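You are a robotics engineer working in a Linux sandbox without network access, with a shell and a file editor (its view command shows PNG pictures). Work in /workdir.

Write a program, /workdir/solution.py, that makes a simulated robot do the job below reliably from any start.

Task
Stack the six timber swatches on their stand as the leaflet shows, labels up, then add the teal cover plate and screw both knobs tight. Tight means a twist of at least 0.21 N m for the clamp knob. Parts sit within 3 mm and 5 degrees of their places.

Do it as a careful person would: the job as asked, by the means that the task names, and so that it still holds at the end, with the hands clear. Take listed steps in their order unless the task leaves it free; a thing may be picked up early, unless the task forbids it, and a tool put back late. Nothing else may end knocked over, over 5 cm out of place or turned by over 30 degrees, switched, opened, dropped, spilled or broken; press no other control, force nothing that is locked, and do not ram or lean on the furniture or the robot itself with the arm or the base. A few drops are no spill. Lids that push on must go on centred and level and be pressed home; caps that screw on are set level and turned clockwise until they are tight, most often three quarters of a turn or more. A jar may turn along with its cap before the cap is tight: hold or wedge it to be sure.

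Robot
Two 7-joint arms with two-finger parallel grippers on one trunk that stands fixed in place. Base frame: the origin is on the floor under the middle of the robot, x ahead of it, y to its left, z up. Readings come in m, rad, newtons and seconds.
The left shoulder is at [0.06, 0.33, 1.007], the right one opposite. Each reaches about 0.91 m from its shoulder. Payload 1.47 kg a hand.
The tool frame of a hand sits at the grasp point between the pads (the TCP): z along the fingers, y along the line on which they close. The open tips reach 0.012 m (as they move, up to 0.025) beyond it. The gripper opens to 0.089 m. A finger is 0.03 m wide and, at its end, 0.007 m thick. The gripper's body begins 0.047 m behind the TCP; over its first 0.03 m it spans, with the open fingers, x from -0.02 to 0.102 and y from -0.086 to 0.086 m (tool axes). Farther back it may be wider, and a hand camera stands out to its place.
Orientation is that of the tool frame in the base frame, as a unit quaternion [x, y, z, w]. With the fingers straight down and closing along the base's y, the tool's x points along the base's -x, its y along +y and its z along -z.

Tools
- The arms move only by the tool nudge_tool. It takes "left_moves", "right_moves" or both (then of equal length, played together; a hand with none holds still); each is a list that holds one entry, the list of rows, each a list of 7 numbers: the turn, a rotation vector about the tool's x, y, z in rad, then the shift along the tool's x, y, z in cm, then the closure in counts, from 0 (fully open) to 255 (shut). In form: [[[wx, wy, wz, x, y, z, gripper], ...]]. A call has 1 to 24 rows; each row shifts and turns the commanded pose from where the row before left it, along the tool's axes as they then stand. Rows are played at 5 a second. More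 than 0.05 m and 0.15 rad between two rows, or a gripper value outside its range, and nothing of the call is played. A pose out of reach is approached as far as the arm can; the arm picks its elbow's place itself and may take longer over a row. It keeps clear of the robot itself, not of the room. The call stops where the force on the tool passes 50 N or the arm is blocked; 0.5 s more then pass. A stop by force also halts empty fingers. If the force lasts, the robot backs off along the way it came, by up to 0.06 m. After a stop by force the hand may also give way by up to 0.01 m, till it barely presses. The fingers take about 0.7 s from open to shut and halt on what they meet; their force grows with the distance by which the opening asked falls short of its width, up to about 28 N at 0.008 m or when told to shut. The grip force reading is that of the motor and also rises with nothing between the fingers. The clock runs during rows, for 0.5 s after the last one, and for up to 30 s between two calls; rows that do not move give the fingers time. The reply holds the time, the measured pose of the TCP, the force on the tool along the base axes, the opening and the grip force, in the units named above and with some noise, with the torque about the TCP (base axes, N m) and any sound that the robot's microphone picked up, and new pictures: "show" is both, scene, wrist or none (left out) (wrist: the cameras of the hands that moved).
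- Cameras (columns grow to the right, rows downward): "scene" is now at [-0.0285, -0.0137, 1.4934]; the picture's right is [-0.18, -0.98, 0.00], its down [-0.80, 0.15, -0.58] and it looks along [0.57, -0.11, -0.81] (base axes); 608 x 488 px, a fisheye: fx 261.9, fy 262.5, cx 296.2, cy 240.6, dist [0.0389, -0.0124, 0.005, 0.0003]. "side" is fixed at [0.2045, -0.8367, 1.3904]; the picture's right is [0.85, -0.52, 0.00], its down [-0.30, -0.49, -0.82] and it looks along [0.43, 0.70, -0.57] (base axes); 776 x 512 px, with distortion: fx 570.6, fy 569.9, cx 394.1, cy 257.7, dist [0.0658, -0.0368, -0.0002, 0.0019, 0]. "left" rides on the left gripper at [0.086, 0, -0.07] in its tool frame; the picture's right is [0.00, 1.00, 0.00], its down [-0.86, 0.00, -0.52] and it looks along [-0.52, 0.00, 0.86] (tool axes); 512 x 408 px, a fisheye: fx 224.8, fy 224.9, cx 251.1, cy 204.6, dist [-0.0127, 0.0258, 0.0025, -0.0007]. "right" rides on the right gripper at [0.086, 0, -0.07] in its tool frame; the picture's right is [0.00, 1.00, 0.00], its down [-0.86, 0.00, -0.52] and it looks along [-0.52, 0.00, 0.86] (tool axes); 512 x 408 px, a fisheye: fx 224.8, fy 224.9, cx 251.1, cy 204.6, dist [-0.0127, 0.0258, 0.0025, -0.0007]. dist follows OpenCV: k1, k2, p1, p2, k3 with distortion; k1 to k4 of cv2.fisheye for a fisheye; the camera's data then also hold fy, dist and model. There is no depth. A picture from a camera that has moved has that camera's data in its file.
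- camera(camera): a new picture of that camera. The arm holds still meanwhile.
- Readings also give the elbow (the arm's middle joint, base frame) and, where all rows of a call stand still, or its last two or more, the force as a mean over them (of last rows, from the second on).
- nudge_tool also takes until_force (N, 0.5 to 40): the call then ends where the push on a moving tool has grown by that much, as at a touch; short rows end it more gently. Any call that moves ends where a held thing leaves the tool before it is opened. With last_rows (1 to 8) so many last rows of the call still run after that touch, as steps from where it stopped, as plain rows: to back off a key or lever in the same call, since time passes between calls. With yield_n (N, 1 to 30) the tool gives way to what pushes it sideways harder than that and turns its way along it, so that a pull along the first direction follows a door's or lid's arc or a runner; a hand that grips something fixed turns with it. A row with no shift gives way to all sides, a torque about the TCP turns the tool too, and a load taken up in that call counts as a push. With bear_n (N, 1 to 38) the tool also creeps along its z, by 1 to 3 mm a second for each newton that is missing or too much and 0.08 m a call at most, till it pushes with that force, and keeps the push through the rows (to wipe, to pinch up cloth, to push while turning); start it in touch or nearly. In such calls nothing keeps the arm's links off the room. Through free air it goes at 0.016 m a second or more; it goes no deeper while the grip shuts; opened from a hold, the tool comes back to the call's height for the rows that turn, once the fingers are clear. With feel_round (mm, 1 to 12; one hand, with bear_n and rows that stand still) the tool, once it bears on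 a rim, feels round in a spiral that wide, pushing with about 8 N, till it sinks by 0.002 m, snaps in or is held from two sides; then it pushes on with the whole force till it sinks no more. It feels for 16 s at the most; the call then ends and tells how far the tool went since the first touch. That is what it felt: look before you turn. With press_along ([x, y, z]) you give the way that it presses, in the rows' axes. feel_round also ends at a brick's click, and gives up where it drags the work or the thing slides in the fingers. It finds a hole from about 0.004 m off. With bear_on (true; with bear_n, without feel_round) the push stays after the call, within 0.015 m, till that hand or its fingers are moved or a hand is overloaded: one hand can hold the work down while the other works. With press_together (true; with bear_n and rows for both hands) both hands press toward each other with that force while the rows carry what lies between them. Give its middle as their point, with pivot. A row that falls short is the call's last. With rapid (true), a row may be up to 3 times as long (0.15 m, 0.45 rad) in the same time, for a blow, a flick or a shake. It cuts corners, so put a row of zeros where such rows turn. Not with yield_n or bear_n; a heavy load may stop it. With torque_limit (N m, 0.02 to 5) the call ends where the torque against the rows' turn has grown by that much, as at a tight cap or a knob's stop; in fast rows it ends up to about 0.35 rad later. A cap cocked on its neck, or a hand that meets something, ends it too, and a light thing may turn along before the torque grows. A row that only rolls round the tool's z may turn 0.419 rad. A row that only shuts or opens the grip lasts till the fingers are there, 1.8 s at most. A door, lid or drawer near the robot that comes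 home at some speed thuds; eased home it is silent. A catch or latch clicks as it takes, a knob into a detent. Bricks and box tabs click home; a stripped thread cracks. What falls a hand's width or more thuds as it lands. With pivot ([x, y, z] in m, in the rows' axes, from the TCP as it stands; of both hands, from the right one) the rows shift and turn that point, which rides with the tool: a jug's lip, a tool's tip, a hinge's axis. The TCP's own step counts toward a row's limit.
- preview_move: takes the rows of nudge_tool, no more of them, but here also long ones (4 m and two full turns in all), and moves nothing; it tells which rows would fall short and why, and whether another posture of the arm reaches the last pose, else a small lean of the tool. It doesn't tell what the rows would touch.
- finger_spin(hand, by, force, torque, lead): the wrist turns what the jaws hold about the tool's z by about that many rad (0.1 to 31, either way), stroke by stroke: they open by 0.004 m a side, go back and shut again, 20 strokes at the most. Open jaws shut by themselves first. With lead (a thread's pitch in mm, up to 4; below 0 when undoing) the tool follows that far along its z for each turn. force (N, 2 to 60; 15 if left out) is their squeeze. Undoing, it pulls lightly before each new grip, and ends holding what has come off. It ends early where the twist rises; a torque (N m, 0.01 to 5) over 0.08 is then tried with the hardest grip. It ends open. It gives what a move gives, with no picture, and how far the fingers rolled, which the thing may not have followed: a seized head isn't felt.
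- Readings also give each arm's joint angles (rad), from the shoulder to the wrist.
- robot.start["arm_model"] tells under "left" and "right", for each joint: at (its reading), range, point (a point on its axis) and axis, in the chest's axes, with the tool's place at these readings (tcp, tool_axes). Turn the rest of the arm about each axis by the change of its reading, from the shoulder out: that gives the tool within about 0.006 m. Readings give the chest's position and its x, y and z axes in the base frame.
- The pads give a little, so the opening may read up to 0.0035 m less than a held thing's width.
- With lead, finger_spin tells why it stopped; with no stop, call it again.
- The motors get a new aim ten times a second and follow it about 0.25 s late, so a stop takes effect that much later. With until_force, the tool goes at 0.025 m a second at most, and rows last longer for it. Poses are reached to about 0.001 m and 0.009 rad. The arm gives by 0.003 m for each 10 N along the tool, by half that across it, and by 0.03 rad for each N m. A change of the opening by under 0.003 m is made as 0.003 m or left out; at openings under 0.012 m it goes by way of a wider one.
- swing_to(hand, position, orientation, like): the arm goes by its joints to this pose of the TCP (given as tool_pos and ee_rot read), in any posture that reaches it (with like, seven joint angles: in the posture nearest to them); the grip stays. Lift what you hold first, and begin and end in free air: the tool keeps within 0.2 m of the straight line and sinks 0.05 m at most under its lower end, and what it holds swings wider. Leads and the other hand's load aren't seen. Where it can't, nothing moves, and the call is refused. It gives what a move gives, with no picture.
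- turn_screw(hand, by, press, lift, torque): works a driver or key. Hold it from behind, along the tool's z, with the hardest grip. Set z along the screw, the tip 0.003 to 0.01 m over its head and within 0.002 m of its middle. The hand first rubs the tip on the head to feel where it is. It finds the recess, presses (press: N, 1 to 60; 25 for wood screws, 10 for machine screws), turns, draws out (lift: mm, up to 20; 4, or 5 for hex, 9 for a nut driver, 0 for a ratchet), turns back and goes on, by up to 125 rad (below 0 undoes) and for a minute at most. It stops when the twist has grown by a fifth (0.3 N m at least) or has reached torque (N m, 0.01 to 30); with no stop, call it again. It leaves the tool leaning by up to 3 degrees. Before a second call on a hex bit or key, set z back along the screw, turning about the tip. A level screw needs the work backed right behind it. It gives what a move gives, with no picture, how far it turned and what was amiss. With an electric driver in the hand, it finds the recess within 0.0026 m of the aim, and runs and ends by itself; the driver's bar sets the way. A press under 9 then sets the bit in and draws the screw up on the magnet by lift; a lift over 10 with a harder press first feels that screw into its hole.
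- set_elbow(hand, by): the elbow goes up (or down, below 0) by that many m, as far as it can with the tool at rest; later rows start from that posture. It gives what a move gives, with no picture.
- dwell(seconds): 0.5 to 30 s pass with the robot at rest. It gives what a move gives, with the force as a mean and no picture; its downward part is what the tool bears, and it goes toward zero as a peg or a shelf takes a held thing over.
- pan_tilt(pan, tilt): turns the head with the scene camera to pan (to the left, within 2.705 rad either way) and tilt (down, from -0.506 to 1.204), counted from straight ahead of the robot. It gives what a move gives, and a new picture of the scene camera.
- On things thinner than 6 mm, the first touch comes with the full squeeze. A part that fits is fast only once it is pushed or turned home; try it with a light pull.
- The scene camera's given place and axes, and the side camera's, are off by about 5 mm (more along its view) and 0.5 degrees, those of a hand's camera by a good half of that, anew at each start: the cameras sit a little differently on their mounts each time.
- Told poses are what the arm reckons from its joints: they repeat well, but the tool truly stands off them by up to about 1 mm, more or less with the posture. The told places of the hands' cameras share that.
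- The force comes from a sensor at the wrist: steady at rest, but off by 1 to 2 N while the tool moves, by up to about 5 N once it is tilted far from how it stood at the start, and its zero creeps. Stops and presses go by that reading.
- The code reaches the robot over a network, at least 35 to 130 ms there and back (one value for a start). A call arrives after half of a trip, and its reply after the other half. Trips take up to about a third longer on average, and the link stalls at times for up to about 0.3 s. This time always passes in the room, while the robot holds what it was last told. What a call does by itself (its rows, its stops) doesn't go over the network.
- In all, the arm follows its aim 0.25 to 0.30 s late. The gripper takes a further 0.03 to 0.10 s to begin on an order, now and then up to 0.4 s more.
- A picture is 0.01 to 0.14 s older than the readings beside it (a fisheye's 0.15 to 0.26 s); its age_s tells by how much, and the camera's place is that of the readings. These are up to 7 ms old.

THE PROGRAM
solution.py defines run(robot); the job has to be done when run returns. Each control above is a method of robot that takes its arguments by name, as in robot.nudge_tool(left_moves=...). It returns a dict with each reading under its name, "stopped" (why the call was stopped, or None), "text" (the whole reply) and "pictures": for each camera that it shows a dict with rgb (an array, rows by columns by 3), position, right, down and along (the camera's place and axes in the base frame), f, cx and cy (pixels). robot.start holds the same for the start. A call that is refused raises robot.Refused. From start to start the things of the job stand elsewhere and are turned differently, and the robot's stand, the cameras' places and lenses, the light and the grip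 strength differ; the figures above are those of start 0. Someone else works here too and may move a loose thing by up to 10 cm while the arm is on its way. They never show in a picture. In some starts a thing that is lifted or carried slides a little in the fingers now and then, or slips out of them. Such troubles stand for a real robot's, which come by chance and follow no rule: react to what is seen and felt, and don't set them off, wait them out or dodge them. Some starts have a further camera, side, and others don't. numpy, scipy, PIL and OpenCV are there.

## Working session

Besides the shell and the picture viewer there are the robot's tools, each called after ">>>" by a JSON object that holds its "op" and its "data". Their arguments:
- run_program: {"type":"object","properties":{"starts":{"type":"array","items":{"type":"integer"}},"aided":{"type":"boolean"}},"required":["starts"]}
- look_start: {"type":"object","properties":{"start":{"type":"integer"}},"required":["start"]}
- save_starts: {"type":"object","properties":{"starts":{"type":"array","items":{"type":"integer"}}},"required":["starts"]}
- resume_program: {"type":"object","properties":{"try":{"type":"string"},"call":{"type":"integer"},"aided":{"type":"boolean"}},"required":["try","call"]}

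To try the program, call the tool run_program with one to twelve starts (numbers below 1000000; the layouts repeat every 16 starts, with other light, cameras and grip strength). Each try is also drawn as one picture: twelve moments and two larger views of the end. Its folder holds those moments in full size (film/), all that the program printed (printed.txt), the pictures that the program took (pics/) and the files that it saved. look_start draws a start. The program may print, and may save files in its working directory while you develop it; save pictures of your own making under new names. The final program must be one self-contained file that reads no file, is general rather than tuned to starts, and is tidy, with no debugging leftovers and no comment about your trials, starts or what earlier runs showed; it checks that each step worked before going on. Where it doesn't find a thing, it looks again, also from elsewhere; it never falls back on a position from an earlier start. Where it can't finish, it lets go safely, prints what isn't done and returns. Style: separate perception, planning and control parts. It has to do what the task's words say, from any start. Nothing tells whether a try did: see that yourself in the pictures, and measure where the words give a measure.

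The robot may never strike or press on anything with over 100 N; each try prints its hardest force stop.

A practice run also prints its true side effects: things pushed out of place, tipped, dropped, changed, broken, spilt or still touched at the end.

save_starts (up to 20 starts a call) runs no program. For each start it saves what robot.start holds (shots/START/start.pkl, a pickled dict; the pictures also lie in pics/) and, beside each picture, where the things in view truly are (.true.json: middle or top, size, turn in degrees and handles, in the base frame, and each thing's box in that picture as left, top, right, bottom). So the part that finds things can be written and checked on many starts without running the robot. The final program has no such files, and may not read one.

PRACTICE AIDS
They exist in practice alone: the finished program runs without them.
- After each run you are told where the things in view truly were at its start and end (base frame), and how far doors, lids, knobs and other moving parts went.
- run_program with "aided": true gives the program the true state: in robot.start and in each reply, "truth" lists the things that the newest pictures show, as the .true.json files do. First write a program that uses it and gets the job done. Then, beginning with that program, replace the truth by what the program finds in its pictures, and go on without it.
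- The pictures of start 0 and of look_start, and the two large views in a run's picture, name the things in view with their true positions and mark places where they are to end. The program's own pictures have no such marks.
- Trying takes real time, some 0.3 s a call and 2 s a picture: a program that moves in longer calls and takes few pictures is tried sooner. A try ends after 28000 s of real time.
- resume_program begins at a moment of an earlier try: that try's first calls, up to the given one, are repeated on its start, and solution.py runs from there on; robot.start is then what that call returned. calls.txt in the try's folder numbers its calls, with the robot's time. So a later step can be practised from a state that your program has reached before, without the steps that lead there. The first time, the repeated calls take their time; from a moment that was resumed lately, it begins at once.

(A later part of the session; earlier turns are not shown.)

```bash
cd /workdir/dev; cat p2*.py p3*.py p4*.py
```

```text
def calibrate(views, poses, bench, bench_spread):
    """Adjusts a hand camera's mount, the bench height and the parts' places until all views agree.

    Updates the views' mount and `poses` in place and returns the bench height.
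    """
    mount, names, seed = views[0].mount, list(poses), bench
    jitter = np.zeros((len(views), 3))     # each told hand position is a little off
    spread = np.concatenate([[0.003] * 3, [0.006] * 3, [bench_spread], [0.01, 0.01, 0.1] * len(names),
                             np.full(jitter.size, 0.0003)])

    def unpack(step):
        moves, wobble = np.split(step[7:], [3 * len(names)])
        placed = {name: level((*poses[name][:2, 3] + (dx, dy), bench + step[6] + SHAPES[name].height), yaw_of(poses[name]) + turn)
                  for name, (dx, dy, turn) in zip(names, moves.reshape(-1, 3))}
        return mount + step[:6], placed, jitter + wobble.reshape(-1, 3)

    def residuals(step):
        new_mount, placed, wobble = unpack(step)
        cameras = [shifted(view.told @ rigid(new_mount[:3], new_mount[3:]), w) for view, w in zip(views, wobble)]
        return np.concatenate([edges.misses(placed[name], cameras[i]) for i, name, edges in matches])

    for search in ({0: 0.009, 1: 0.009, 5: 0.04}, {0: 0.003, 1: 0.003, 5: 0.02}):
        matches = []
        for i, view in enumerate(views):
            for name in names:
                fit = fit_shape(SHAPES[name], poses[name], [view], LYING * (1, 1, 8, 1, 1, 1), search)
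                if fit.count() >= 30 and fit.support() > 0.7:
                    edges = visible_edges(SHAPES[name], fit.pose, view)
                    edges.measure(fit.pose, 1.5)
                    matches.append((i, name, edges))
        if not matches:
            break
        weights = np.concatenate([edges.weight for _, _, edges in matches]) / 4
        for _ in range(2):
            offset = np.concatenate([mount, [bench - seed], np.zeros(3 * len(names)), jitter.ravel()])
            step = robust_step(residuals, len(spread), weights, spread, offset)
            mount[:], placed, jitter = unpack(step)
            poses.update(placed)
            bench += step[6]
    calibrate.dbg = jitter, residuals(0 * step), matches #dbg
    return bench


def shows_label(shape, pose, view):
    """Whether a swatch is white on its label and brown before and beside it; this pins down its length."""
    def blueness(xs, ys):
        points = apply(pose, [[[x, y, 0.0] for y in ys] for x in xs])
        colour = sample(view.rgb, view.project(points)).mean(1) + 6
        return np.log(colour[:, 2] / colour[:, 0])[view.sees(points).all(1)]

    start, across = shape.mark[0, 0], (-0.016, -0.012, -0.008, 0.008, 0.012, 0.016)
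    wood = blueness(np.arange(start - 0.006, -shape.length / 2 + 0.006, -0.004), across)
    label, rim = (blueness(start + np.array([0.004, 0.0065, 0.009]), ys) for ys in (across, (-0.022, 0.022)))
    if len(wood) < 6 or not len(label) or not len(rim):
        return False
    brown = np.median(wood)
    step = label.mean() - brown
    shows_label.dbg = step, (wood.max() - brown) / step, (rim.mean() - brown) / step #dbg
    return step > 0.15 and max(wood.max(), rim.mean()) - brown < 0.65 * step


def is_convincing(shape, fit, view):
    """Whether a fit shows this very part: its outline, its holes or studs and, on a swatch, its length."""
    if fit.count() < 20 or fit.support() < 0.65:
        return False
    if shape.kind == "stand":
        return fit.count("stud", "mark") >= 8 and fit.support("stud", "mark") > 0.55
    if shape.kind == "knob":
        return fit.count("side") >= 8 and fit.support("side") > 0.7
    if fit.count("hole") < 24 or fit.support("hole") < 0.68:
        return False
    return shape.kind == "cover" or (fit.count("mark") >= 5 and fit.support("mark") > 0.6
                                     and shows_label(shape, fit.pose, view))


# ---- Finding parts by colour on a plan of the bench ----

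class BenchPlan:
    """Views merged into a plan from above that tells for each cell how much it looks like each material."""
    CELL = 0.003

    def __init__(self, views, height):
        self.height = height
        self.cells = np.stack(np.meshgrid(np.arange(0.38, 0.98, self.CELL), np.arange(-0.85, 0.65, self.CELL), [height],
                                          indexing="ij"), -1)[:, :, 0]
        total, weights = 0, 1e-6
        for view in views:
            seen = view.sees(self.cells)
            weight = seen * unit(view.camera[:3, 3] - self.cells)[..., 2] ** 6
            colours = sample(cv2.GaussianBlur(view.rgb, (0, 0), 0.8), view.project(self.cells))
            total, weights = total + weight[..., None] * self.classify(colours, seen), weights + weight
        shares = (total / weights[..., None]).astype(np.float32)
        self.share = dict(zip(("bench", "swatch", "cover", "stand"), np.moveaxis(shares, -1, 0)))
        self.share["knob"] = self.share["stand"]

    @staticmethod
    def classify(colours, seen):
        """Colour ratios are taken relative to the pale blue bench top, which cancels the colour cast."""
        red, green, blue = np.moveaxis(np.log(colours + 6), -1, 0)
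        blueness, greenness = blue - red, green - (red + blue) / 2
        bright = seen & (blue > np.percentile(blue[seen], 50))
        top = bright & (blueness >= np.percentile(blueness[bright], 60))
        blueness, greenness, lightness = (x - np.median(x[top]) for x in (blueness, greenness, green))
        teal = ramp(greenness, 0.025, 0.06) * ramp(blueness, -0.3, -0.2)
        wood = ramp(blueness, -0.3, -0.42)
        grey = ramp(blueness, -0.08, -0.14) * (1 - wood) * (1 - teal) * ramp(lightness, 0.1, 0.0)
        bench = ramp(blueness, -0.14, -0.08) * (1 - teal) * ramp(lightness, -1.2, -0.8)
        return np.stack([bench, wood, teal, grey], -1)

    def bench_outline(self):
        """Corners of the bench top, anticlockwise."""
        mask = cv2.morphologyEx((self.share["bench"] > 0.6).astype(np.uint8), cv2.MORPH_OPEN, np.ones((5, 5), np.uint8))
        _, labels, stats, _ = cv2.connectedComponentsWithStats(mask)
        top = self.cells[labels == 1 + stats[1:, cv2.CC_STAT_AREA].argmax()]
        return cv2.convexHull(top[:, :2].astype(np.float32))[:, 0].astype(float)

    def candidates(self, shape, outline, taken, count):
        """Likely poses of a shape on the bench top, best first, away from the parts in `taken`."""
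        material = self.share[shape.kind].copy()
        for other, pose in taken:
            local = np.abs(apply(inverse(pose), self.cells))
            material[(local[..., 0] < other.length / 2 + 0.003) & (local[..., 1] < other.width / 2 + 0.003)] = 0
        reach = int(np.hypot(shape.length, shape.width) / 2 / self.CELL) + 5
        offsets = np.moveaxis(np.mgrid[-reach:reach + 1, -reach:reach + 1], 0, -1) * self.CELL
        yaws = np.arange(0, min(shape.symmetry, np.pi), np.radians(15 if shape.kind == "knob" else 5))
        responses = []
        for yaw in yaws:
            beyond = np.abs(offsets @ level((0, 0, 0), yaw)[:2, :2]) - (shape.length / 2, shape.width / 2)
            inside, rim = beyond.max(-1) < 0, (beyond.max(-1) > 0.003) & (beyond.max(-1) < 0.012)
            ends = rim & (beyond[..., 1] < 0)
            kernel = inside / inside.sum() - 0.5 * rim / rim.sum() - 0.3 * ends / ends.sum()
            responses.append(cv2.filter2D(material, -1, kernel, borderType=cv2.BORDER_CONSTANT))
        best, best_yaw = np.max(responses, 0) * (depth_inside(outline, self.cells) > 0), yaws[np.argmax(responses, 0)]
        for _ in range(count):
            cell = np.unravel_index(best.argmax(), best.shape)
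            if best[cell] < 0.25:
                return
            yield self.cells[cell][:2], best_yaw[cell]
            best[np.linalg.norm(self.cells - self.cells[cell], axis=-1) < 0.03] = 0


class Scene:
    """What is known of the bench: the poses of the stand and the loose parts, and what is on the studs."""

    def __init__(self):
        self.bench = BENCH_HEIGHT
        self.outline = None
        self.poses = {}
        self.stacked = []
        self.last_seen = {}            # of the parts that have gone missing

    def missing(self):
        return [name for name in SHAPES if name not in self.poses and name not in self.stacked]

    def next_part(self):
        return next((name for name in LAYERS + KNOBS if name not in self.stacked), None)

    def lose(self, name, pose=None):
        self.last_seen[name] = self.poses.pop(name, pose)

    def lying(self, name, pose):
        """The pose flat on the bench that is nearest to the given one."""
        return level((*pose[:2, 3], self.bench + SHAPES[name].height), yaw_of(pose))

    def solids(self, but=(), stand=None):
        """Boxes of everything that lies about or is stacked."""
        poses, stand = dict(self.poses), self.poses.get("stand") if stand is None else stand
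        if stand is not None:
            poses.update({name: stand @ seat(name) for name in self.stacked})
        return [solid(SHAPES[name], pose) for name, pose in poses.items() if name not in but]

    def refit(self, name, view, guess, reach=0.008, hidden=()):
        """Fits a part that lies on the bench."""
        solids = [*self.solids((name,), guess if name == "stand" else None), *hidden]
        search = {0: reach, 1: reach, 5: 0.4 if name in KNOBS else 0.06}
        return fit_shape(SHAPES[name], self.lying(name, guess), [view], LYING * (1, 1, 2, 1, 1, 1), search, solids)

    def fit_stacked(self, name, view, stand, hidden=()):
        """Fits a part on the studs, which leave it free only in height and, if it is a knob, in its turn."""
        search = {2: 0.008, 5: 0.4} if name in KNOBS else {0: 0.002, 1: 0.002}
        spread = np.array([0.0007, 0.0007, 0.004, 0.003, 0.003, 0.5 if name in KNOBS else 0.02])
        return fit_shape(SHAPES[name], stand @ seat(name), [view], spread, search, [*self.solids((name,), stand), *hidden])

    def shows_seated(self, name, view, stand, hidden=(), play=0.004):
        """Whether the view shows a layer within `play` of its place on a stand at this pose."""
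        fit = self.fit_stacked(name, view, stand, hidden)
        off = inverse(stand @ seat(name)) @ fit.pose
        if play < 0.004 or hidden: note("seat?", name, diff(stand @ seat(name), fit.pose), show(fit)) #dbg
        return fit.count("side") >= 8 and fit.support("side", "label end", "hole end", "mark") > 0.7 and \
            np.abs(off[:3, 3]).max() < play and tilt_of(off) < 0.04

    def shows(self, name, fit, view):
        """Whether a fit shows this very part; a stack hides what tells the stand's ends apart, and does so itself."""
        layers = [layer for layer in self.stacked if layer in LAYERS]
        if name == "stand" and layers:
            return fit.count() >= 40 and fit.support() > 0.7 and self.shows_seated(layers[-1], view, fit.pose)
        return is_convincing(SHAPES[name], fit, view)

    def confirm(self, name, view):
        """Measures a part anew; false where the view does not show it near its known place."""
        fit = self.refit(name, view, self.poses[name])
        if not self.shows(name, fit, view):
            note("unconfirmed", name, show(fit)) #dbg
            return False
        note("confirm", name, diff(self.poses[name], fit.pose), show(fit), truth_diff(name, fit.pose)) #dbg
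        self.poses[name] = fit.pose
        return True

    def stand_has_moved(self, view, hidden):
        """Whether a view from beside the stand fails to show it, or the top of its stack, in the known place."""
        stand, layers = self.poses["stand"], [layer for layer in self.stacked if layer in LAYERS]
        if layers:
            return not self.shows_seated(layers[-1], view, stand, hidden)
        fit = self.refit("stand", view, stand, 0.004, hidden)
        note("staging", diff(stand, fit.pose), show(fit)) #dbg
        return fit.support() < 0.65 or distance(stand, fit.pose) > 0.003

    def forget_moved(self, view):
        """Drops the parts whose known places the view shows well, but without them."""
        for name, pose in list(self.poses.items()):
            if np.linalg.norm(view.camera[:3, 3] - pose[:3, 3]) < 0.35:
                fit = self.refit(name, view, pose, 0.004)
                if fit.count() >= (24 if name in KNOBS else 50) and fit.support() < 0.5:
                    note("forget", name, show(fit)) #dbg
                    self.lose(name)

    def find_missing(self, views, but=None):
        """Searches the views for the parts whose places are not known, and enters those that are found."""
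        plan = BenchPlan(views, self.bench + 0.011)
        if self.outline is None:
            self.outline = plan.bench_outline()
        for name in (name for name in self.missing() if name != but):
            shape = SHAPES[name]
            taken = [(SHAPES[other], pose) for other, pose in self.poses.items()]
            fits = [self.convincing_fit(name, views, level((*place, self.bench + shape.height), yaw + end))
                    for place, yaw in plan.candidates(shape, self.outline, taken, 4)
                    for end in ((0, np.pi) if shape.symmetry > np.pi else (0,))]
            if any(fits):
                self.poses[name] = max(filter(None, fits), key=Fit.support).pose
                note("found", name, self.poses[name][:3, 3], truth_diff(name, self.poses[name])) #dbg

    def convincing_fit(self, name, views, guess):
        """The fit from the nearest view that gives a convincing one."""
        for view in sorted(views, key=lambda v: np.linalg.norm(v.camera[:3, 3] - guess[:3, 3]))[:2]:
            fit = self.refit(name, view, guess, 0.015)
            if self.shows(name, fit, view):
                return fit
        return None


# ======================================================================================
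# Planning
# ======================================================================================

SHOULDERS = {"left": np.array([0.06, 0.33, 1.007]), "right": np.array([0.06, -0.33, 1.007])}
ARM_LENGTH, WRIST_OFFSET, HAND_LENGTH = 0.649, 0.076, 0.247
SPARE_REACH = 0.012            # stretch that every planned pose leaves to the arm
MAX_ROLL = 2.5                 # of the hand, either way from pointing its camera away from the shoulder
LEANS = np.radians([0, 12, 24, 36])
FINGER_HALF_WIDTH = 0.015
FINGER_LIFT = 0.0010           # of the shut fingertips over the foot of what they hold
JAW_PLAY = 0.014               # how much wider than a part the jaws open around it
HOVER = 0.08                   # height over a grip from which the hand looks at the part


def spare_reach(side, tools):
    """How much stretch the arm has left at tool poses of shape (..., 4, 4)."""
    wrist = tools[..., :3, 3] - HAND_LENGTH * tools[..., :3, 2] - SHOULDERS[side]
    along = (wrist * tools[..., :3, 2]).sum(-1)
    across = np.sqrt((wrist ** 2).sum(-1) - along ** 2)
    return ARM_LENGTH - np.hypot(along, across - WRIST_OFFSET)


def heading(side, tools):
    """Direction from the shoulder to the tool."""
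    return np.arctan2(tools[..., 1, 3] - SHOULDERS[side][1], tools[..., 0, 3] - SHOULDERS[side][0])


def roll(side, tools):
    """The hand's turn from pointing its camera away from the shoulder; the last joint follows it."""
    return wrap(np.arctan2(tools[..., 0, 1], -tools[..., 1, 1]) - heading(side, tools))


def reachable(side, tools):
    """Whether the arm reaches these poses and the hovering places above them."""
    spare = np.minimum(spare_reach(side, tools), spare_reach(side, shifted(tools, HOVER * UP)))
    return (spare > SPARE_REACH) & (np.abs(roll(side, tools)) < MAX_ROLL)


def path(side, start, end, step, start_roll=None):
    """Evenly spaced tool poses on the straight way to `end`; the hand never rolls across its joint's stop."""
    start_roll = roll(side, start) if start_roll is None else start_roll
    swing = heading(side, end) + roll(side, end) - heading(side, start) - start_roll
    rest = turn_between(level((0, 0, 0), swing) @ start, end)
    shift = end[:3, 3] - start[:3, 3]
    count = max(1, int(np.ceil(max(np.linalg.norm(shift) / step, (abs(swing) + np.linalg.norm(rest)) / 0.14))))
    turned = shifted(start, -start[:3, 3])
    return np.array([level(start[:3, 3] + share * shift, share * swing) @ turned @ rigid(turn=share * rest)
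                     for share in np.arange(1, count + 1) / count])


def looks_at(pose):
    """Hands and tool poses from which a place on the bench is seen closely from three sides."""
    place = np.array([*pose[:2, 3], BENCH_HEIGHT + 0.16])
    side = "right" if place[1] < 0.08 else "left"
    looks = []
    for turn in (0.0, 1.3, -1.3):
        yaw = heading(side, pose) + turn
        tool = hand_pose(place - level((0, 0, 0), yaw)[:3, 0] * 0.03, yaw)
        while spare_reach(side, tool) < SPARE_REACH:
            tool = shifted(tool, 0.01 * unit((SHOULDERS[side] - place) * (1, 1, 0)))
        looks.append((side, tool))
    return looks


# ---- Room for the hand ----

def hand_points(gap):
    """Points on the outside of the fingers and of the gripper's body, in the tool frame."""
    tip = tip_reach(gap)
    fingers = [(x, side * (gap / 2 + y), tip - back) for x in (-FINGER_HALF_WIDTH, 0, FINGER_HALF_WIDTH) for side in (-1, 1)
               for y, back in ((0, 0), (0.007, 0), (0.012, 0.02), (0.03, 0.045))]
    body = [(x, y, z) for z, rear in ((-0.047, -0.02), (-0.077, -0.045))
            for x in np.linspace(rear, 0.102, 6) for y in np.linspace(-1, 1, 7) * (gap / 2 + 0.045)]
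    return np.array(fingers + body)


def part_points(shape):
    """Points around the foot of a part, in its frame."""
    rim = np.vstack([trace(shape.outline, 0.02)[0][:, :2], shape.outline])
    return np.column_stack([rim, np.full(len(rim), -shape.height)])


def carried(poses, points):
    """Points as they lie at each of the poses: shape (..., points, 3)."""
    return points @ np.swapaxes(poses[..., :3, :3], -1, -2) + poses[..., None, :3, 3]


def clearance(points, solids):
    """The least distance from each set of points, of shape (..., points, 3), to any of the boxes."""
    least = np.full(points.shape[:-2], 1.0)
    for pose, low, high in solids:
        local = apply(inverse(pose), points)
        least = np.minimum(least, np.linalg.norm(local - np.clip(local, low, high), axis=-1).min(-1))
    return least


def stand_solids(stand):
    """The stand with all the room that its finished stack takes."""
    return [solid(SHAPES["stand"], stand), *(solid(SHAPES[name], stand @ seat(name)) for name in LAYERS + KNOBS)]


def obstacles(scene, but=()):
    """Everything on the bench, the studs included."""
    studs = [(scene.poses["stand"], np.array([STUD_X[0] - 0.005, -0.005, 0]), np.array([STUD_X[1] + 0.005, 0.005, STUD_HEIGHT]))
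             ] if "stand" in scene.poses else []
    return scene.solids(but) + studs


def crossing_height(side, start, end, points, bench, solids):
    """The lowest TCP height at which the hand and its load, given as points, pass well over everything."""
    way = carried(np.concatenate([[start], path(side, start, end, 0.02)]), points)
    over_tcp = way - np.linspace(start[2, 3], end[2, 3], len(way))[:, None, None] * UP
    lowest = bench + 0.03 - over_tcp[..., 2].min()
    for height in lowest + np.arange(0, 0.14, 0.01):
        if clearance(over_tcp + height * UP, solids).min() > 0.014:
            break
    return height


# ---- Grips, given as tool poses in the part's frame ----

def grip_at(shape, x, yaw, lean):
    """A grip across a part, with the lowest corner of the fingertips just above its foot."""
    tips = (x, 0, FINGER_LIFT + FINGER_HALF_WIDTH * np.sin(lean) - shape.height)
    return hand_pose(tips, yaw, lean) @ rigid((0, 0, -tip_reach(shape.width)))


def turns(shape):
    """The turns that leave a part looking the same."""
    return np.arange(0, 2 * np.pi - 0.01, shape.symmetry)


def stacking_grips(name):
    """Upright grips with which a part goes down the studs; the gripper's body must pass them."""
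    shape = SHAPES[name]
    studs_stand_out = STUD_HEIGHT - seat(name)[2, 3] > 0.055
    x = max(0.0, shape.holes[-1] + 0.037) if studs_stand_out else 0.0
    return [level((0, 0, 0), turn) @ grip_at(shape, x, 0, 0) for turn in turns(shape)]


def moving_grips(name):
    """All grips that serve to move a part over the bench, the surest first."""
    shape = SHAPES[name]
    offsets = [x for x in (0, -0.025, 0.025, -0.05, 0.05, -0.075, 0.075) if abs(x) < max(shape.length / 2 - 0.02, 0.001)]
    yaws = np.arange(0, 2 * np.pi - 0.01, min(shape.symmetry, np.pi))
    options = sorted(((x, lean) for x in offsets for lean in LEANS), key=lambda o: abs(o[0]) + 0.08 * o[1])
    return [grip_at(shape, x, yaw, lean) for x, lean in options for yaw in yaws]


def grip_room(side, name, tools, solids):
    """Free room around the open hand at each grip pose; nothing where the arm does not reach."""
    points = hand_points(SHAPES[name].width + JAW_PLAY)
    return reachable(side, tools) * clearance(carried(tools, points), solids)


def plan_stacking_grip(scene, name):
    """The grip with which the right hand can take a part straight to the studs, if there is one."""
    grips = np.array(stacking_grips(name))
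    tools = scene.poses[name] @ grips
    room = grip_room("right", name, tools, obstacles(scene, but=(name,)))
    merit = np.minimum(room, 0.01) - 0.001 * np.abs(roll("right", tools))
    return grips[np.argmax(merit + (room > 0.002))] if room.max() > 0.002 else None


class FreeSpots:
    """The places on the bench where a part can lie, clear of the given stand poses, for the right hand to take upright."""

    def __init__(self, scene, name, pose, stands):
        shape, self.name = SHAPES[name], name
        self.others = obstacles(scene, but=(name,))
        reserved = self.others + [box for stand in stands for box in stand_solids(stand)]
        swings = np.radians(np.arange(-180, 180, 15)) if name in LAYERS else np.zeros(1)
        grid = np.array([rigid((x, y, 0)) for x in np.arange(0.42, 0.8, 0.0125) for y in np.arange(-0.6, 0.35, 0.0125)])
        spots = (grid[:, None] @ np.array([level((0, 0, scene.bench + shape.height), yaw_of(pose) + s) for s in swings]))
        spots, swings = spots.reshape(-1, 4, 4), np.tile(swings, len(grid))
        final = spots[:, None] @ np.array(stacking_grips(name))
        keep = spare_reach("right", shifted(final[:, 0], HOVER * UP)) > SPARE_REACH + 0.008
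        keep &= depth_inside(scene.outline, carried(spots, np.pad(shape.outline, ((0, 0), (0, 1))))).min(-1) > 0.012
        spots, swings, final = spots[keep], swings[keep], final[keep]
        room = clearance(carried(spots, part_points(shape)), reserved)
        self.spots, swings, final, room = (values[room > 0.004] for values in (spots, swings, final, room))
        self.room = np.minimum(room, grip_room("right", name, final, reserved).max(-1))
        self.effort = np.linalg.norm(self.spots[:, :2, 3] - pose[:2, 3], axis=1) + 0.04 * np.abs(swings)
        if name != scene.next_part():      # a part that has to wait keeps off the ground that both hands reach
            self.effort += 0.6 * ramp(self.spots[:, 1, 3], -0.12, -0.02)

    def best(self, side, grip, least_room):
        """The roomiest of the near spots that a hand with this grip can serve, or None."""
        usable = np.minimum(self.room, grip_room(side, self.name, self.spots @ grip, self.others))
        merit = np.minimum(usable, 0.018) - 0.03 * self.effort + (usable > least_room)
        return self.spots[merit.argmax()] if len(usable) and usable.max() > least_room else None


def plan_move(scene, name, stands):
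    """How to bring a part to a free spot: (hand, grip, spot), or None."""
    pose = scene.poses[name]
    free = FreeSpots(scene, name, pose, stands)
    for least_room in (0.005, 0.001):
        for grip in moving_grips(name):
            for side in ("right", "left"):
                if grip_room(side, name, pose @ grip, free.others) > least_room:
                    spot = free.best(side, grip, least_room + 0.003)
                    if spot is not None:
                        return side, grip, spot
    return None


# ---- Moving the stand ----

def building_reach(stand):
    """Spare reach of the upright right hand at the worst of the places where it builds the stack."""
    tools = [stand @ hand_pose((x, 0, STUD_HEIGHT + 0.045), 0) for x in (STUD_X[0], 0.01)]
    return spare_reach("right", np.array(tools)).min()


def dragged(stand, direction, length, swivel):
    """The stand's poses, a centimetre apart, while it is drawn by its inner stud.

    The stud is off the middle, so the stand trails round it; `swivel` is 1 if the jaws let it turn freely.
    """
    poses, gyration = [stand], 0.07
    for _ in range(round(length / 0.01)):
        stud = apply(poses[-1], (STUD_X[1], 0, 0))
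        lever = stud - poses[-1][:3, 3]
        turn = swivel * np.cross(lever, 0.01 * direction)[2] / (gyration ** 2 + lever @ lever)
        poses.append(level(stud + 0.01 * direction, yaw_of(poses[-1]) + turn) @ rigid((-STUD_X[1], 0, 0)))
    return poses


def in_the_way(scene, stands):
    """The loose parts that the stand would touch at any of these poses, or hem in at the last ones."""
    plates = [solid(SHAPES["stand"], stand) for stand in stands]
    neighbours = stand_solids(stands[-1]) + stand_solids(stands[-2])

    def hemmed_in(name, pose):
        tools = pose @ np.array([grip for grip in moving_grips(name) if tilt_of(grip) < 0.3])
        return clearance(carried(tools, hand_points(SHAPES[name].width + JAW_PLAY)), neighbours).max() < 0.004

    return [name for name, pose in scene.poses.items() if name != "stand" and
            (clearance(apply(pose, part_points(SHAPES[name])), plates) < 0.005 or hemmed_in(name, pose))]


def plan_drag(scene):
    """The shift of the inner stud that brings the stand within reach, and the poses that it may pass through."""
    stand, plans = scene.poses["stand"], []
    for bearing in np.radians(np.arange(150, 241, 10)):
        direction = np.array([np.cos(bearing), np.sin(bearing), 0.0])
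        reaches = [building_reach(pose) for pose in dragged(stand, direction, 0.25, 0.6)]
        if max(reaches) > SPARE_REACH + 0.012:
            length = 0.01 * np.argmax(np.array(reaches) > SPARE_REACH + 0.012)
            ways = [dragged(stand, direction, length, swivel)[1:] for swivel in (0.3, 0.9)]
            swept = [pose for pair in zip(*ways) for pose in pair]
            hindrance = sum(0.03 if name in KNOBS or name == "cover" else 0.08 for name in in_the_way(scene, swept))
            plans.append((length + hindrance, length * direction, swept))
    return min(plans, key=lambda plan: plan[0])[1:]


def stud_grip(scene):
    """The tool pose that holds the inner stud from the robot's side, above anything that is stacked."""
    stand = scene.poses["stand"]
    stack = seat(scene.stacked[-1])[2, 3] if scene.stacked else 0.0
    place = apply(stand, (STUD_X[1], 0, max(STUD_HEIGHT - 0.022, stack + 0.034)))
    return hand_pose(place, wrap(yaw_of(stand) + np.pi / 2, np.pi), np.radians(30))


def plan_return(stand, home):
    """A leaning grip across the stack (in the stand's frame) and the pose nearest to home that it can bring it to."""
    grip = hand_pose((0.018, 0, 0.029), np.pi, np.radians(30)) @ rigid((0, 0, -tip_reach(0.05)))
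    turn = wrap(yaw_of(home) - yaw_of(stand))
    for share in np.linspace(1, 0, 21):
        goal = level(stand[:3, 3] + share * (home[:3, 3] - stand[:3, 3]), yaw_of(stand) + turn)
        if spare_reach("right", goal @ grip) > SPARE_REACH / 2:
            break
    return grip, goal
```

```bash
cd /workdir/dev; cat p5*.py p6*.py
```

```text
# ======================================================================================
# Control
# ======================================================================================

class Arm:
    """One arm with its gripper and hand camera."""

    def __init__(self, robot, side):
        self.robot, self.side = robot, side
        self.reading = robot.start
        self.aim = self.pose           # the commanded pose, from which rows count
        self.opening = FULL_GAP        # as asked for
        self.mount = np.zeros(6)

    def read(self, key):
        return self.reading[f"{self.side}_{key}"]

    @property
    def pose(self):
        return rigid(self.read("tool_pos"), Rotation.from_quat(self.read("ee_rot")).as_rotvec())

    @property
    def gap(self):
        return self.read("finger_gap")

    def play(self, poses, **options):
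        """Plays one row to each pose; false if the call was stopped."""
        closure = 255 * (1 - self.opening / FULL_GAP)
        for first in range(0, len(poses), 24):
            chain = [self.aim, *poses[first:first + 24]]
            rows = [[*turn_between(a, b).tolist(), *(100 * (inverse(a) @ b)[:3, 3]).tolist(), closure]
                    for a, b in zip(chain, chain[1:])]
            self.reading = self.robot.nudge_tool(**{f"{self.side}_moves": [rows]}, **options)
            if self.reading["stopped"]:
                self.aim = self.pose
                return False
            self.aim = chain[-1]
        return True

    def move(self, target, step=0.035, rest=0, **options):
        """Goes straight to a pose, `step` metres a row, and stays for `rest` rows; false if it was stopped."""
        joint = self.read("joint angles")[6] * (1 if self.side == "left" else -1)
        poses = path(self.side, self.aim, target, step, joint + wrap(roll(self.side, self.aim) - joint))
        done = self.play([*poses, *[target] * rest], **options)
        trace_move(self, target, options) #dbg
        return done

    def rise(self, height, **options):
        return self.move(shifted(self.aim, height * UP), **options)

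    def settle(self, target, point=(0, 0, 0), tolerance=0.0004):
        """Goes to a pose and corrects what a point that rides with the tool misses it by, sideways."""
        for _ in range(4):
            if not self.move(target, step=0.004, rest=3):
                return
            miss = apply(self.pose, point) - apply(target, point)
            if np.linalg.norm(turn_between(self.pose, target)) > 0.012:
                self.aim = self.pose
            elif np.linalg.norm(miss[:2]) > tolerance or abs(miss[2]) > 2 * tolerance:
                self.aim = shifted(self.aim, 0.7 * miss)
            else:
                return

    def jaws(self, opening):
        self.opening = min(opening, FULL_GAP)
        self.play([self.aim])

    def spin(self, turn, torque):
        """Screws what lies between the fingers down by an angle; false if it ended early."""
        self.reading = self.robot.finger_spin(hand=self.side, by=turn, force=30, torque=torque,
                                              lead=float(np.sign(turn)) * 1000 * THREAD_PITCH)
        self.aim, self.opening = self.pose, self.gap
        note("spin", self.reading["stopped"], self.reading.get("fingers rolled"), self.pose[:3, 3], tilt_of(self.pose)) #dbg
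        return not self.reading["stopped"]

    def twist(self, turn):
        """Rolls the hand clockwise, as seen from above, and returns the torque against that."""
        self.play([self.aim @ rigid(turn=(0, 0, turn))] * 3)
        return self.read("ft_torque")[2]

    def look(self):
        """A picture taken at rest."""
        self.play([self.aim] * 2, show="wrist")
        view = View(self.reading["pictures"][self.side], self.pose, self.gap, self.mount)
        keep_view(self, view) #dbg
        return view


# ======================================================================================
# The job
# ======================================================================================

MOST_STEPS, MOST_SETBACKS = 90, 25
TIGHT, TWIST_AIM = 0.21, 0.28      # N m; the aim leaves room for the sensor's noise
PARKED = {"left": hand_pose((0.42, 0.40, 1.02), 0), "right": hand_pose((0.42, -0.42, 1.02), 0)}
SURVEY = [(side, hand_pose((0.56, y, 0.96), 0, np.radians(25))) for side, y in (("left", 0.16), ("right", -0.42), ("right", -0.13))]
CLOSER_LOOKS = [(side, hand_pose((0.62, y, 0.92), yaw, np.radians(15))) for yaw in (0.0, 0.9, -0.9)
                for side, y in (("right", -0.25), ("right", -0.05), ("right", -0.48), ("left", 0.08), ("left", 0.28))]
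CALIBRATION = {"right": [hand_pose((0.66, -0.16, 0.90), yaw) for yaw in np.radians([110, 0, -110])],
               "left": [hand_pose((0.68, 0.20, 0.89), yaw) for yaw in np.radians([80, -80])]}
OVER_STAND = hand_pose((0, 0, STUD_HEIGHT + 0.045), 0)
HOLE_SEARCH = [(0, 0), *polygon(0.0008, 6)[[0, 3, 1, 4, 2, 5]], *polygon(0.0015, 6, np.pi / 6)]


class Unfinished(Exception):
    """The job cannot go on."""


class Setback(Exception):
    """A step has gone wrong; the job goes on from the state that this has left."""


@dataclass
class Load:
    """A part in a hand, with its pose in the tool frame."""
    name: str
    pose: np.ndarray


class Job:
    def __init__(self, robot):
        self.arms = {side: Arm(robot, side) for side in SHOULDERS}
        self.right = self.arms["right"]
        self.active = None             # the arm that is out over the bench
        self.load = None
        self.scene = Scene()
        self.tight = []
        self.home = None               # where the stand stood before it was drawn closer
        self.measured = None           # the stand's pose as last measured from straight above

    def work(self):
        self.survey()
        setbacks = 0
        for _ in range(MOST_STEPS):
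            checkpoint(self, "%04d" % DBG["calls"]) #dbg
            try:
                if len(self.tight) == len(KNOBS):
                    return self.return_stand()
                self.next_step()
            except Setback as setback:
                print(f"Setback: {setback}.")
                setbacks += 1
                if setbacks > MOST_SETBACKS:
                    break
        raise Unfinished("too much has gone wrong")

    def next_step(self):
        scene, name = self.scene, self.scene.next_part()
        loose = [knob for knob in KNOBS if knob in scene.stacked and knob not in self.tight]
        if self.load:
            self.put_away()
        elif scene.missing():
            self.locate(scene.missing()[0])
        elif building_reach(scene.poses["stand"]) < SPARE_REACH:
            self.draw_stand_closer()
        elif self.measured is not scene.poses["stand"]:
            self.measure_stand()
        elif loose:
            self.screw_down(loose[0])
        elif (grip := plan_stacking_grip(scene, name)) is None:
            self.move_aside(name, [scene.poses["stand"]])
        else:
            self.pick(self.right, name, grip)
            self.stack()

    def undone(self):
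        return [f"the {name} is not on the stand" for name in LAYERS + KNOBS if name not in self.scene.stacked] + \
               [f"the {name} is not tight" for name in KNOBS if name in self.scene.stacked and name not in self.tight]

    # ---- Getting about ----

    def go(self, arm, target, **options):
        """A straight move through free air."""
        arrived = np.allclose(target, arm.aim) or arm.move(target, **options)
        self.check_load(arm)
        if not arrived:
            arm.rise(0.04)
            raise Setback(f"the {arm.side} hand was stopped on its way")

    def travel(self, arm, target):
        """Takes a hand over everything to a pose; the other hand makes room first."""
        if self.active not in (None, arm):
            self.park()
        self.active = arm
        if distance(arm.aim, target) > 0.012 or np.linalg.norm(turn_between(arm.aim, target)) > 0.1:
            if self.load:
                points = np.vstack([hand_points(arm.gap), apply(self.load.pose, part_points(SHAPES[self.load.name]))])
                height = crossing_height(arm.side, arm.aim, target, points, self.scene.bench, obstacles(self.scene))
                heights = max(height, arm.aim[2, 3]), height
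            else:
                heights = [max(self.scene.bench + STUD_HEIGHT + 0.05, pose[2, 3]) for pose in (arm.aim, target)]
            for pose, height in zip((arm.aim, target), heights):
                self.go(arm, shifted(pose, (height - pose[2, 3]) * UP))
        self.go(arm, target)

    def park(self):
        if self.active:
            self.travel(self.active, PARKED[self.active.side])
            self.active = None

    def look_from(self, side, pose):
        arm = self.arms[side]
        arm.opening = FULL_GAP
        self.travel(arm, pose)
        return arm.look()

    # ---- Finding things ----

    def survey(self):
        """Finds the parts, and calibrates both hand cameras and the bench height on them."""
        if self.scene.outline is not None: return #dbg
        self.right.move(PARKED["right"])
        views = {"left": [], "right": []}
        for side, pose in SURVEY:
            views[side].append(self.look_from(side, pose))
            if side == "left" or len(views[side]) == 2:
                views[side] += [self.look_from(side, pose) for pose in CALIBRATION[side]]
        self.scene.find_missing(views["left"][:1] + views["right"][:2])
        if self.scene.missing():
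            self.scene.find_missing(views["left"][1:] + views["right"][2:])
        for side, spread in (("right", 0.002), ("left", 0.0003)):
            self.scene.bench = calibrate(views[side], self.scene.poses, self.scene.bench, spread)
            note("calibrated", side, self.arms[side].mount * 1000, self.scene.bench, np.median(np.abs(calibrate.dbg[1])), len(calibrate.dbg[2])) #dbg

    def locate(self, name):
        """Looks for a part around the place where it was last, and then all over the bench."""
        near = looks_at(self.scene.last_seen[name]) if name in self.scene.last_seen else []
        for side, pose in [*near, *SURVEY[::-1], *CLOSER_LOOKS]:
            self.update(self.look_from(side, pose))
            if name in self.scene.poses:
                return
        raise Unfinished(f"the {name} is nowhere to be seen")

    def update(self, view):
        self.scene.forget_moved(view)
        if self.scene.missing():
            self.scene.find_missing([view])

    def recognise(self, name, view):
        """Measures a part from close by and checks that it is still about where it was."""
        scene, before = self.scene, self.scene.poses[name]
        if not scene.confirm(name, view):
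            scene.lose(name)
        self.update(view)
        if name not in scene.poses or distance(before, scene.poses[name]) > 0.012 or \
                abs(wrap(yaw_of(before) - yaw_of(scene.poses[name]), SHAPES[name].symmetry)) > 0.4:
            raise Setback(f"the {name} is not where it was")

    # ---- Taking and putting down ----

    def check_load(self, arm):
        if self.load and arm.gap < SHAPES[self.load.name].width - 0.008:
            load, self.load = self.load, None
            note("SLIPPED", load.name, arm.gap, (arm.pose @ load.pose)[:3, 3], np.degrees(yaw_of(arm.pose @ load.pose))) #dbg
            self.scene.lose(load.name, arm.pose @ load.pose)
            arm.rise(0.03)
            raise Setback(f"the {load.name} slipped out of the fingers")

    def pick(self, arm, name, grip):
        shape, scene = SHAPES[name], self.scene
        self.recognise(name, self.look_from(arm.side, shifted(scene.poses[name] @ grip, HOVER * UP)))
        target = scene.poses[name] @ grip
        if clearance(apply(target, hand_points(shape.width + JAW_PLAY)), obstacles(scene, but=(name,))) <= 0:
            raise Setback(f"something is in the way of the {name}")
        arm.opening = shape.width + JAW_PLAY
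        self.go(arm, shifted(target, 0.025 * UP))
        arm.move(target, step=0.005, until_force=4)
        if arm.pose[2, 3] < target[2, 3] + 0.003:
            arm.settle(target, tolerance=0.0007)
            arm.jaws(0.0)
            note("gripped", name, arm.gap, arm.read("ft_force"), diff(target, arm.pose)) #dbg
        if arm.opening > 0 or abs(arm.gap - shape.width) > 0.004:
            arm.jaws(max(arm.gap, shape.width + JAW_PLAY))
            arm.rise(HOVER)
            scene.lose(name)
            raise Setback(f"the fingers missed the {name}")
        self.load = Load(name, inverse(grip))
        self.load.pose[[0, 2], 3] = (inverse(arm.pose) @ scene.poses.pop(name))[[0, 2], 3]
        self.go(arm, shifted(arm.aim, 0.03 * UP), step=0.015)

    def measure_load(self, arm):
        """Finds how the held part sits between the fingers now, and returns the picture."""
        view = arm.look()
        self.check_load(arm)
        guess = view.tool @ self.load.pose
        near, wide = (fit_shape(SHAPES[self.load.name], guess, [view], HELD, {0: along, 2: 0.004, 4: pitch})
                      for along, pitch in ((0.006, 0.06), (0.016, 0.2)))
        fit = wide if wide.support() > near.support() + 0.05 else near
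        note("held", self.load.name, diff(guess, fit.pose), show(fit)) #dbg
        if fit.support() > 0.6:
            self.load.pose = inverse(view.tool) @ fit.pose
        return view

    def put_down(self, arm, spot):
        name = self.load.name
        self.travel(arm, shifted(spot @ inverse(self.load.pose), 0.03 * UP))
        self.measure_load(arm)
        target = spot @ inverse(self.load.pose)
        self.go(arm, shifted(target, 0.012 * UP))
        arm.move(shifted(target, -0.004 * UP), step=0.003, until_force=3)
        self.check_load(arm)
        self.scene.poses[name] = self.scene.lying(name, arm.pose @ self.load.pose)
        self.load = None
        arm.jaws(SHAPES[name].width + JAW_PLAY)
        arm.rise(0.05)

    def move_aside(self, name, stands):
        """Brings a part to a spot that is clear of these stand poses and good to take it from."""
        plan = plan_move(self.scene, name, stands)
        if plan is None:
            raise Unfinished(f"there is no way to get at the {name}")
        side, grip, spot = plan
        note("move", name, side, "lean", np.degrees(tilt_of(grip)), "x", grip[0, 3], "to", spot[:2, 3], np.degrees(yaw_of(spot))) #dbg
        self.pick(self.arms[side], name, grip)
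        self.put_down(self.arms[side], spot)

    def put_away(self):
        """Frees the hand of a part that cannot go on as planned."""
        arm, scene = self.active, self.scene
        arm.rise(max(scene.bench + STUD_HEIGHT + 0.05 - arm.aim[2, 3], 0.005))
        view = self.measure_load(arm)
        if "stand" not in scene.poses:
            scene.find_missing([view], but=self.load.name)
        stands = [scene.poses["stand"] if "stand" in scene.poses else scene.last_seen["stand"]]
        spot = FreeSpots(scene, self.load.name, arm.pose @ self.load.pose, stands).best(arm.side, inverse(self.load.pose), 0.001)
        if spot is None:
            raise Unfinished(f"there is no room to put the {self.load.name} down")
        self.put_down(arm, spot)

    # ---- The stand ----

    def measure_stand(self, view=None):
        """Measures the stand from straight above, and evens out the scatter between such measurements."""
        scene, earlier = self.scene, self.measured
        self.recognise("stand", view or self.look_from("right", scene.poses["stand"] @ OVER_STAND))
        now = scene.poses["stand"]
        if earlier is not None and distance(earlier, now) < 0.0012 and np.linalg.norm(turn_between(earlier, now)) < 0.008:
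            scene.poses["stand"] = earlier @ rigid(0.3 * (inverse(earlier) @ now)[:3, 3], 0.3 * turn_between(earlier, now))
        self.measured = scene.poses["stand"]

    def slide_stand(self, grip, goal, opening):
        """Grips the stand at a tool pose and slides it until the tool is at the goal."""
        arm = self.right
        arm.opening = opening
        self.go(arm, grip @ rigid((0, 0, -0.055)))
        if arm.move(grip, step=0.005, until_force=4):
            arm.jaws(0.0)
            arm.move(shifted(goal, 0.005 * unit(goal[:3, 3] - grip[:3, 3])), step=0.005)
            arm.move(arm.pose)
            arm.jaws(opening)
        arm.move(arm.aim @ rigid((0, 0, -0.08)))
        arm.jaws(FULL_GAP)

    def draw_stand_closer(self):
        """Clears a part out of the stand's way or, once that is free, draws the stand closer by its inner stud."""
        scene = self.scene
        shift, swept = plan_drag(scene)
        note("drag", shift, in_the_way(scene, swept), building_reach(scene.poses["stand"])) #dbg
        if hindrances := in_the_way(scene, swept):
            return self.move_aside(hindrances[0], swept)
        self.recognise("stand", self.look_from("right", stud_grip(scene) @ rigid((0, 0, -0.08))))
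        if scene.missing() or in_the_way(scene, swept):
            return
        if self.home is None:
            self.home = scene.poses["stand"]
        self.slide_stand(stud_grip(scene), shifted(stud_grip(scene), shift + 0.003 * unit(shift)), 0.028)
        self.find_stand_near(dragged(scene.poses["stand"], unit(shift), np.linalg.norm(shift), 0.6)[-1])

    def find_stand_near(self, guess):
        self.scene.poses["stand"] = guess
        view = self.right.look()
        if not self.scene.confirm("stand", view):
            self.scene.lose("stand")
        self.update(view)

    def return_stand(self):
        """Slides the finished stand back to where it stood, as far as the arm reaches."""
        if "stand" not in self.scene.poses:
            self.locate("stand")
        if self.home is not None:
            grip, goal = plan_return(self.scene.poses["stand"], self.home)
            self.recognise("stand", self.look_from("right", self.scene.poses["stand"] @ grip @ rigid((0, 0, -0.08))))
            self.slide_stand(self.scene.poses["stand"] @ grip, goal @ grip, FULL_GAP - 0.01)
            self.find_stand_near(goal)
            note("returned", diff(self.home, goal), diff(self.home, self.scene.poses.get("stand", np.eye(4)))) #dbg

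    # ---- Stacking ----

    def over_seat(self, height):
        """The tool pose with the held part lined up on the studs, its foot at that height over the stand's plate."""
        place = seat(self.load.name)
        place[2, 3] = height + SHAPES[self.load.name].height
        return self.scene.poses["stand"] @ place @ inverse(self.load.pose)

    def foot_height(self):
        """How high the held part's foot is over the stand's plate, at its holes."""
        shape = SHAPES[self.load.name]
        return apply(inverse(self.scene.poses["stand"]) @ self.right.pose @ self.load.pose, shape.foot)[2]

    def stack(self):
        """Puts the held part onto the studs."""
        arm, scene, name = self.right, self.scene, self.load.name
        shape = SHAPES[name]
        self.load.pose = max((self.load.pose @ level((0, 0, 0), turn) for turn in turns(shape)), key=lambda pose: pose[0, 0])
        self.travel(arm, shifted(self.over_seat(STUD_HEIGHT + 0.015), -0.085 * scene.poses["stand"][:3, 1]))
        view = self.measure_load(arm)
        if scene.stand_has_moved(view, [solid(shape, view.tool @ self.load.pose)]):
            scene.lose("stand")
            raise Setback("the stand is not where it was")
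        self.go(arm, self.over_seat(STUD_HEIGHT + 0.012))
        if name in KNOBS:
            self.start_knob()
        else:
            self.thread()
            self.lower()
        self.load = None
        scene.stacked.append(name)
        arm.jaws(shape.width + JAW_PLAY)
        if name in LAYERS:
            arm.rise(STUD_HEIGHT + 0.035 - seat(name)[2, 3])
            self.check_layer(name)

    def try_holes(self, height, floor, aside=(0, 0)):
        """Lines the held part up at one height and lowers it gently; true if it gets below the other."""
        arm, offset = self.right, rigid((*aside, 0))
        self.measure_load(arm)
        arm.settle(offset @ self.over_seat(height), apply(self.load.pose, SHAPES[self.load.name].foot))
        self.check_load(arm)
        arm.move(offset @ self.over_seat(floor - 0.006), step=0.002, until_force=2.5)
        self.check_load(arm)
        if self.foot_height() >= floor: note("BLOCKED", self.load.name, self.foot_height() * 1000, aside) #dbg
        return self.foot_height() < floor

    def thread(self):
        """Gets the held layer over the stud tips and past the shoulders below them, trying around if it catches."""
        name, height = self.load.name, STUD_HEIGHT + 0.004
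        floor = max(STUD_HEIGHT - 0.017, seat(name)[2, 3] - SHAPES[name].height + 0.003)
        for aside in HOLE_SEARCH:
            if self.try_holes(height, floor, aside):
                return
            height = self.foot_height() + 0.005
            self.right.rise(0.005)
        self.measured = None
        raise Setback(f"the {name} does not go onto the studs")

    def start_knob(self):
        """Sets the held knob on its stud, feeling round for it if need be; there the thread catches it."""
        arm, floor = self.right, STUD_HEIGHT - 0.0035
        for _ in range(3):
            if self.try_holes(STUD_HEIGHT + 0.004, floor):
                return
            arm.play([arm.aim], bear_n=6, feel_round=3)
            self.check_load(arm)
            note("felt", self.foot_height() * 1000, arm.reading.get("the right tool went since the first touch"), arm.reading["stopped"][:90]) #dbg
            if self.foot_height() < floor:
                return
            arm.rise(0.008, step=0.003, until_force=5)
        self.measured = None
        raise Setback(f"the {self.load.name} does not go onto its stud")

    def lower(self):
        """Slides the held part down the studs until it rests."""
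        arm, name = self.right, self.load.name
        rest = seat(name)[2, 3] - SHAPES[name].height
        for _ in range(5):
            arm.rise(rest - 0.003 - self.foot_height(), step=0.004, until_force=5)
            self.check_load(arm)
            note("lowered", name, (self.foot_height() - rest) * 1000, arm.read("ft_force")) #dbg
            if self.foot_height() < rest + 0.002:
                return
            self.measure_load(arm)
            arm.move(self.over_seat(self.foot_height() + 0.001), step=0.002)

    def check_layer(self, name):
        scene = self.scene
        view = self.look_from("right", scene.poses["stand"] @ OVER_STAND)
        if not scene.shows_seated(name, view, scene.poses["stand"], play=0.0025):
            scene.stacked.remove(name)
            scene.lose(name, scene.poses["stand"] @ seat(name))
            raise Setback(f"the {name} does not sit in its place")
        self.measure_stand(view)

    # ---- The knobs ----

    def knob_grip(self, name, knob, hand_roll):
        """The upright grip on two flats of a knob on its stud, about at that roll of the hand."""
        lowest = (self.scene.poses["stand"] @ seat(name))[2, 3]
        yaw = heading("right", knob) + hand_roll
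        yaw += wrap(yaw_of(knob) - yaw, KNOB.symmetry)
        return level((*knob[:2, 3], max(knob[2, 3], lowest) + 0.0018), yaw) @ grip_at(KNOB, 0, 0, 0)

    def sight_knob(self, name):
        """Looks at a knob on its stud from just above; returns its pose and how far it has to go down."""
        arm, stand = self.right, self.scene.poses["stand"]
        home = stand @ seat(name)
        arm.opening = KNOB.width + JAW_PLAY
        over = hand_pose(home[:3, 3] + 0.035 * UP, yaw_of(stand))
        if distance(arm.aim, home) < 0.01:
            self.go(arm, shifted(arm.aim, (over[2, 3] - arm.aim[2, 3]) * UP))
        self.travel(arm, over)
        fit = self.scene.fit_stacked(name, arm.look(), stand)
        note("knob", name, diff(home, fit.pose), show(fit)) #dbg
        if not is_convincing(KNOB, fit, None) or distance(fit.pose, home) > 0.003:
            self.measured = None
            raise Setback(f"the {name} is not seen on its stud")
        return fit.pose, fit.pose[2, 3] - home[2, 3]

    def take_knob(self, grip):
        """Brings the open fingers down around a knob."""
        arm = self.right
        self.go(arm, shifted(grip, (arm.aim[2, 3] - grip[2, 3]) * UP))
        if not arm.move(grip, step=0.004, until_force=4):
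            arm.rise(0.02)
            raise Setback("the fingers do not get around the knob")
        arm.settle(grip)

    def screw_down(self, name):
        """Spins a knob down its stud, checks that it is down, and tightens it."""
        arm = self.right
        knob, left = self.sight_knob(name)
        if left > 0.0012:
            self.take_knob(self.knob_grip(name, knob, 0.0))
            for turn in range(1, int(left / THREAD_PITCH) + 3):
                if not arm.spin(2 * np.pi, 0.2):
                    break
                arm.settle(self.knob_grip(name, level(knob[:3, 3] - turn * THREAD_PITCH * UP, yaw_of(arm.pose)),
                                          roll("right", arm.pose)))
            knob, left = self.sight_knob(name)
            if left > 0.002:
                raise Setback(f"the {name} has not gone down its stud")
        self.take_knob(self.knob_grip(name, knob, 1.2))
        twist = self.tighten()
        print(f"The {name} took a twist of {twist:.2f} N m.")
        if twist > TIGHT + 0.035:
            self.tight.append(name)
        arm.rise(0.03)

    def tighten(self):
        """Turns the knob between the fingers slowly to the twist aimed at; returns the greatest steady twist."""
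        arm = self.right
        zero = np.mean([arm.twist(0.0) for _ in range(4)])
        arm.jaws(0.0)
        gap, twists, greatest = arm.gap, [], 0.0
        while greatest < TWIST_AIM and roll("right", arm.aim) > -1.7 and arm.gap < gap + 0.001:
            twists.append(arm.twist(0.05 if greatest > 0.12 else 0.1) - zero)
            greatest = max(greatest, sum(twists[-4:]) / 4)
        note("twists", zero, np.round(twists, 2).tolist(), gap, arm.gap, arm.read("ft_force")) #dbg
        arm.jaws(KNOB.width + JAW_PLAY)
        return greatest

    def clear_hands(self):
        """Puts down what a hand still holds and takes both hands away."""
        if self.load:
            self.put_away()
        self.park()


def run(robot):
    job = Job(robot)
    job = resume(job, robot) #dbg
    try:
        job.work()
    except (Unfinished, Setback, robot.Refused) as trouble:
        print(f"Stopping: {trouble}.")
    try:
        job.clear_hands()
    except (Unfinished, Setback, robot.Refused) as trouble:
        print(f"The hands could not be taken away: {trouble}.")
    print("Not done: " + "; ".join(job.undone()) + "." if job.undone() else "The stack is built and both knobs are tight.")
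```

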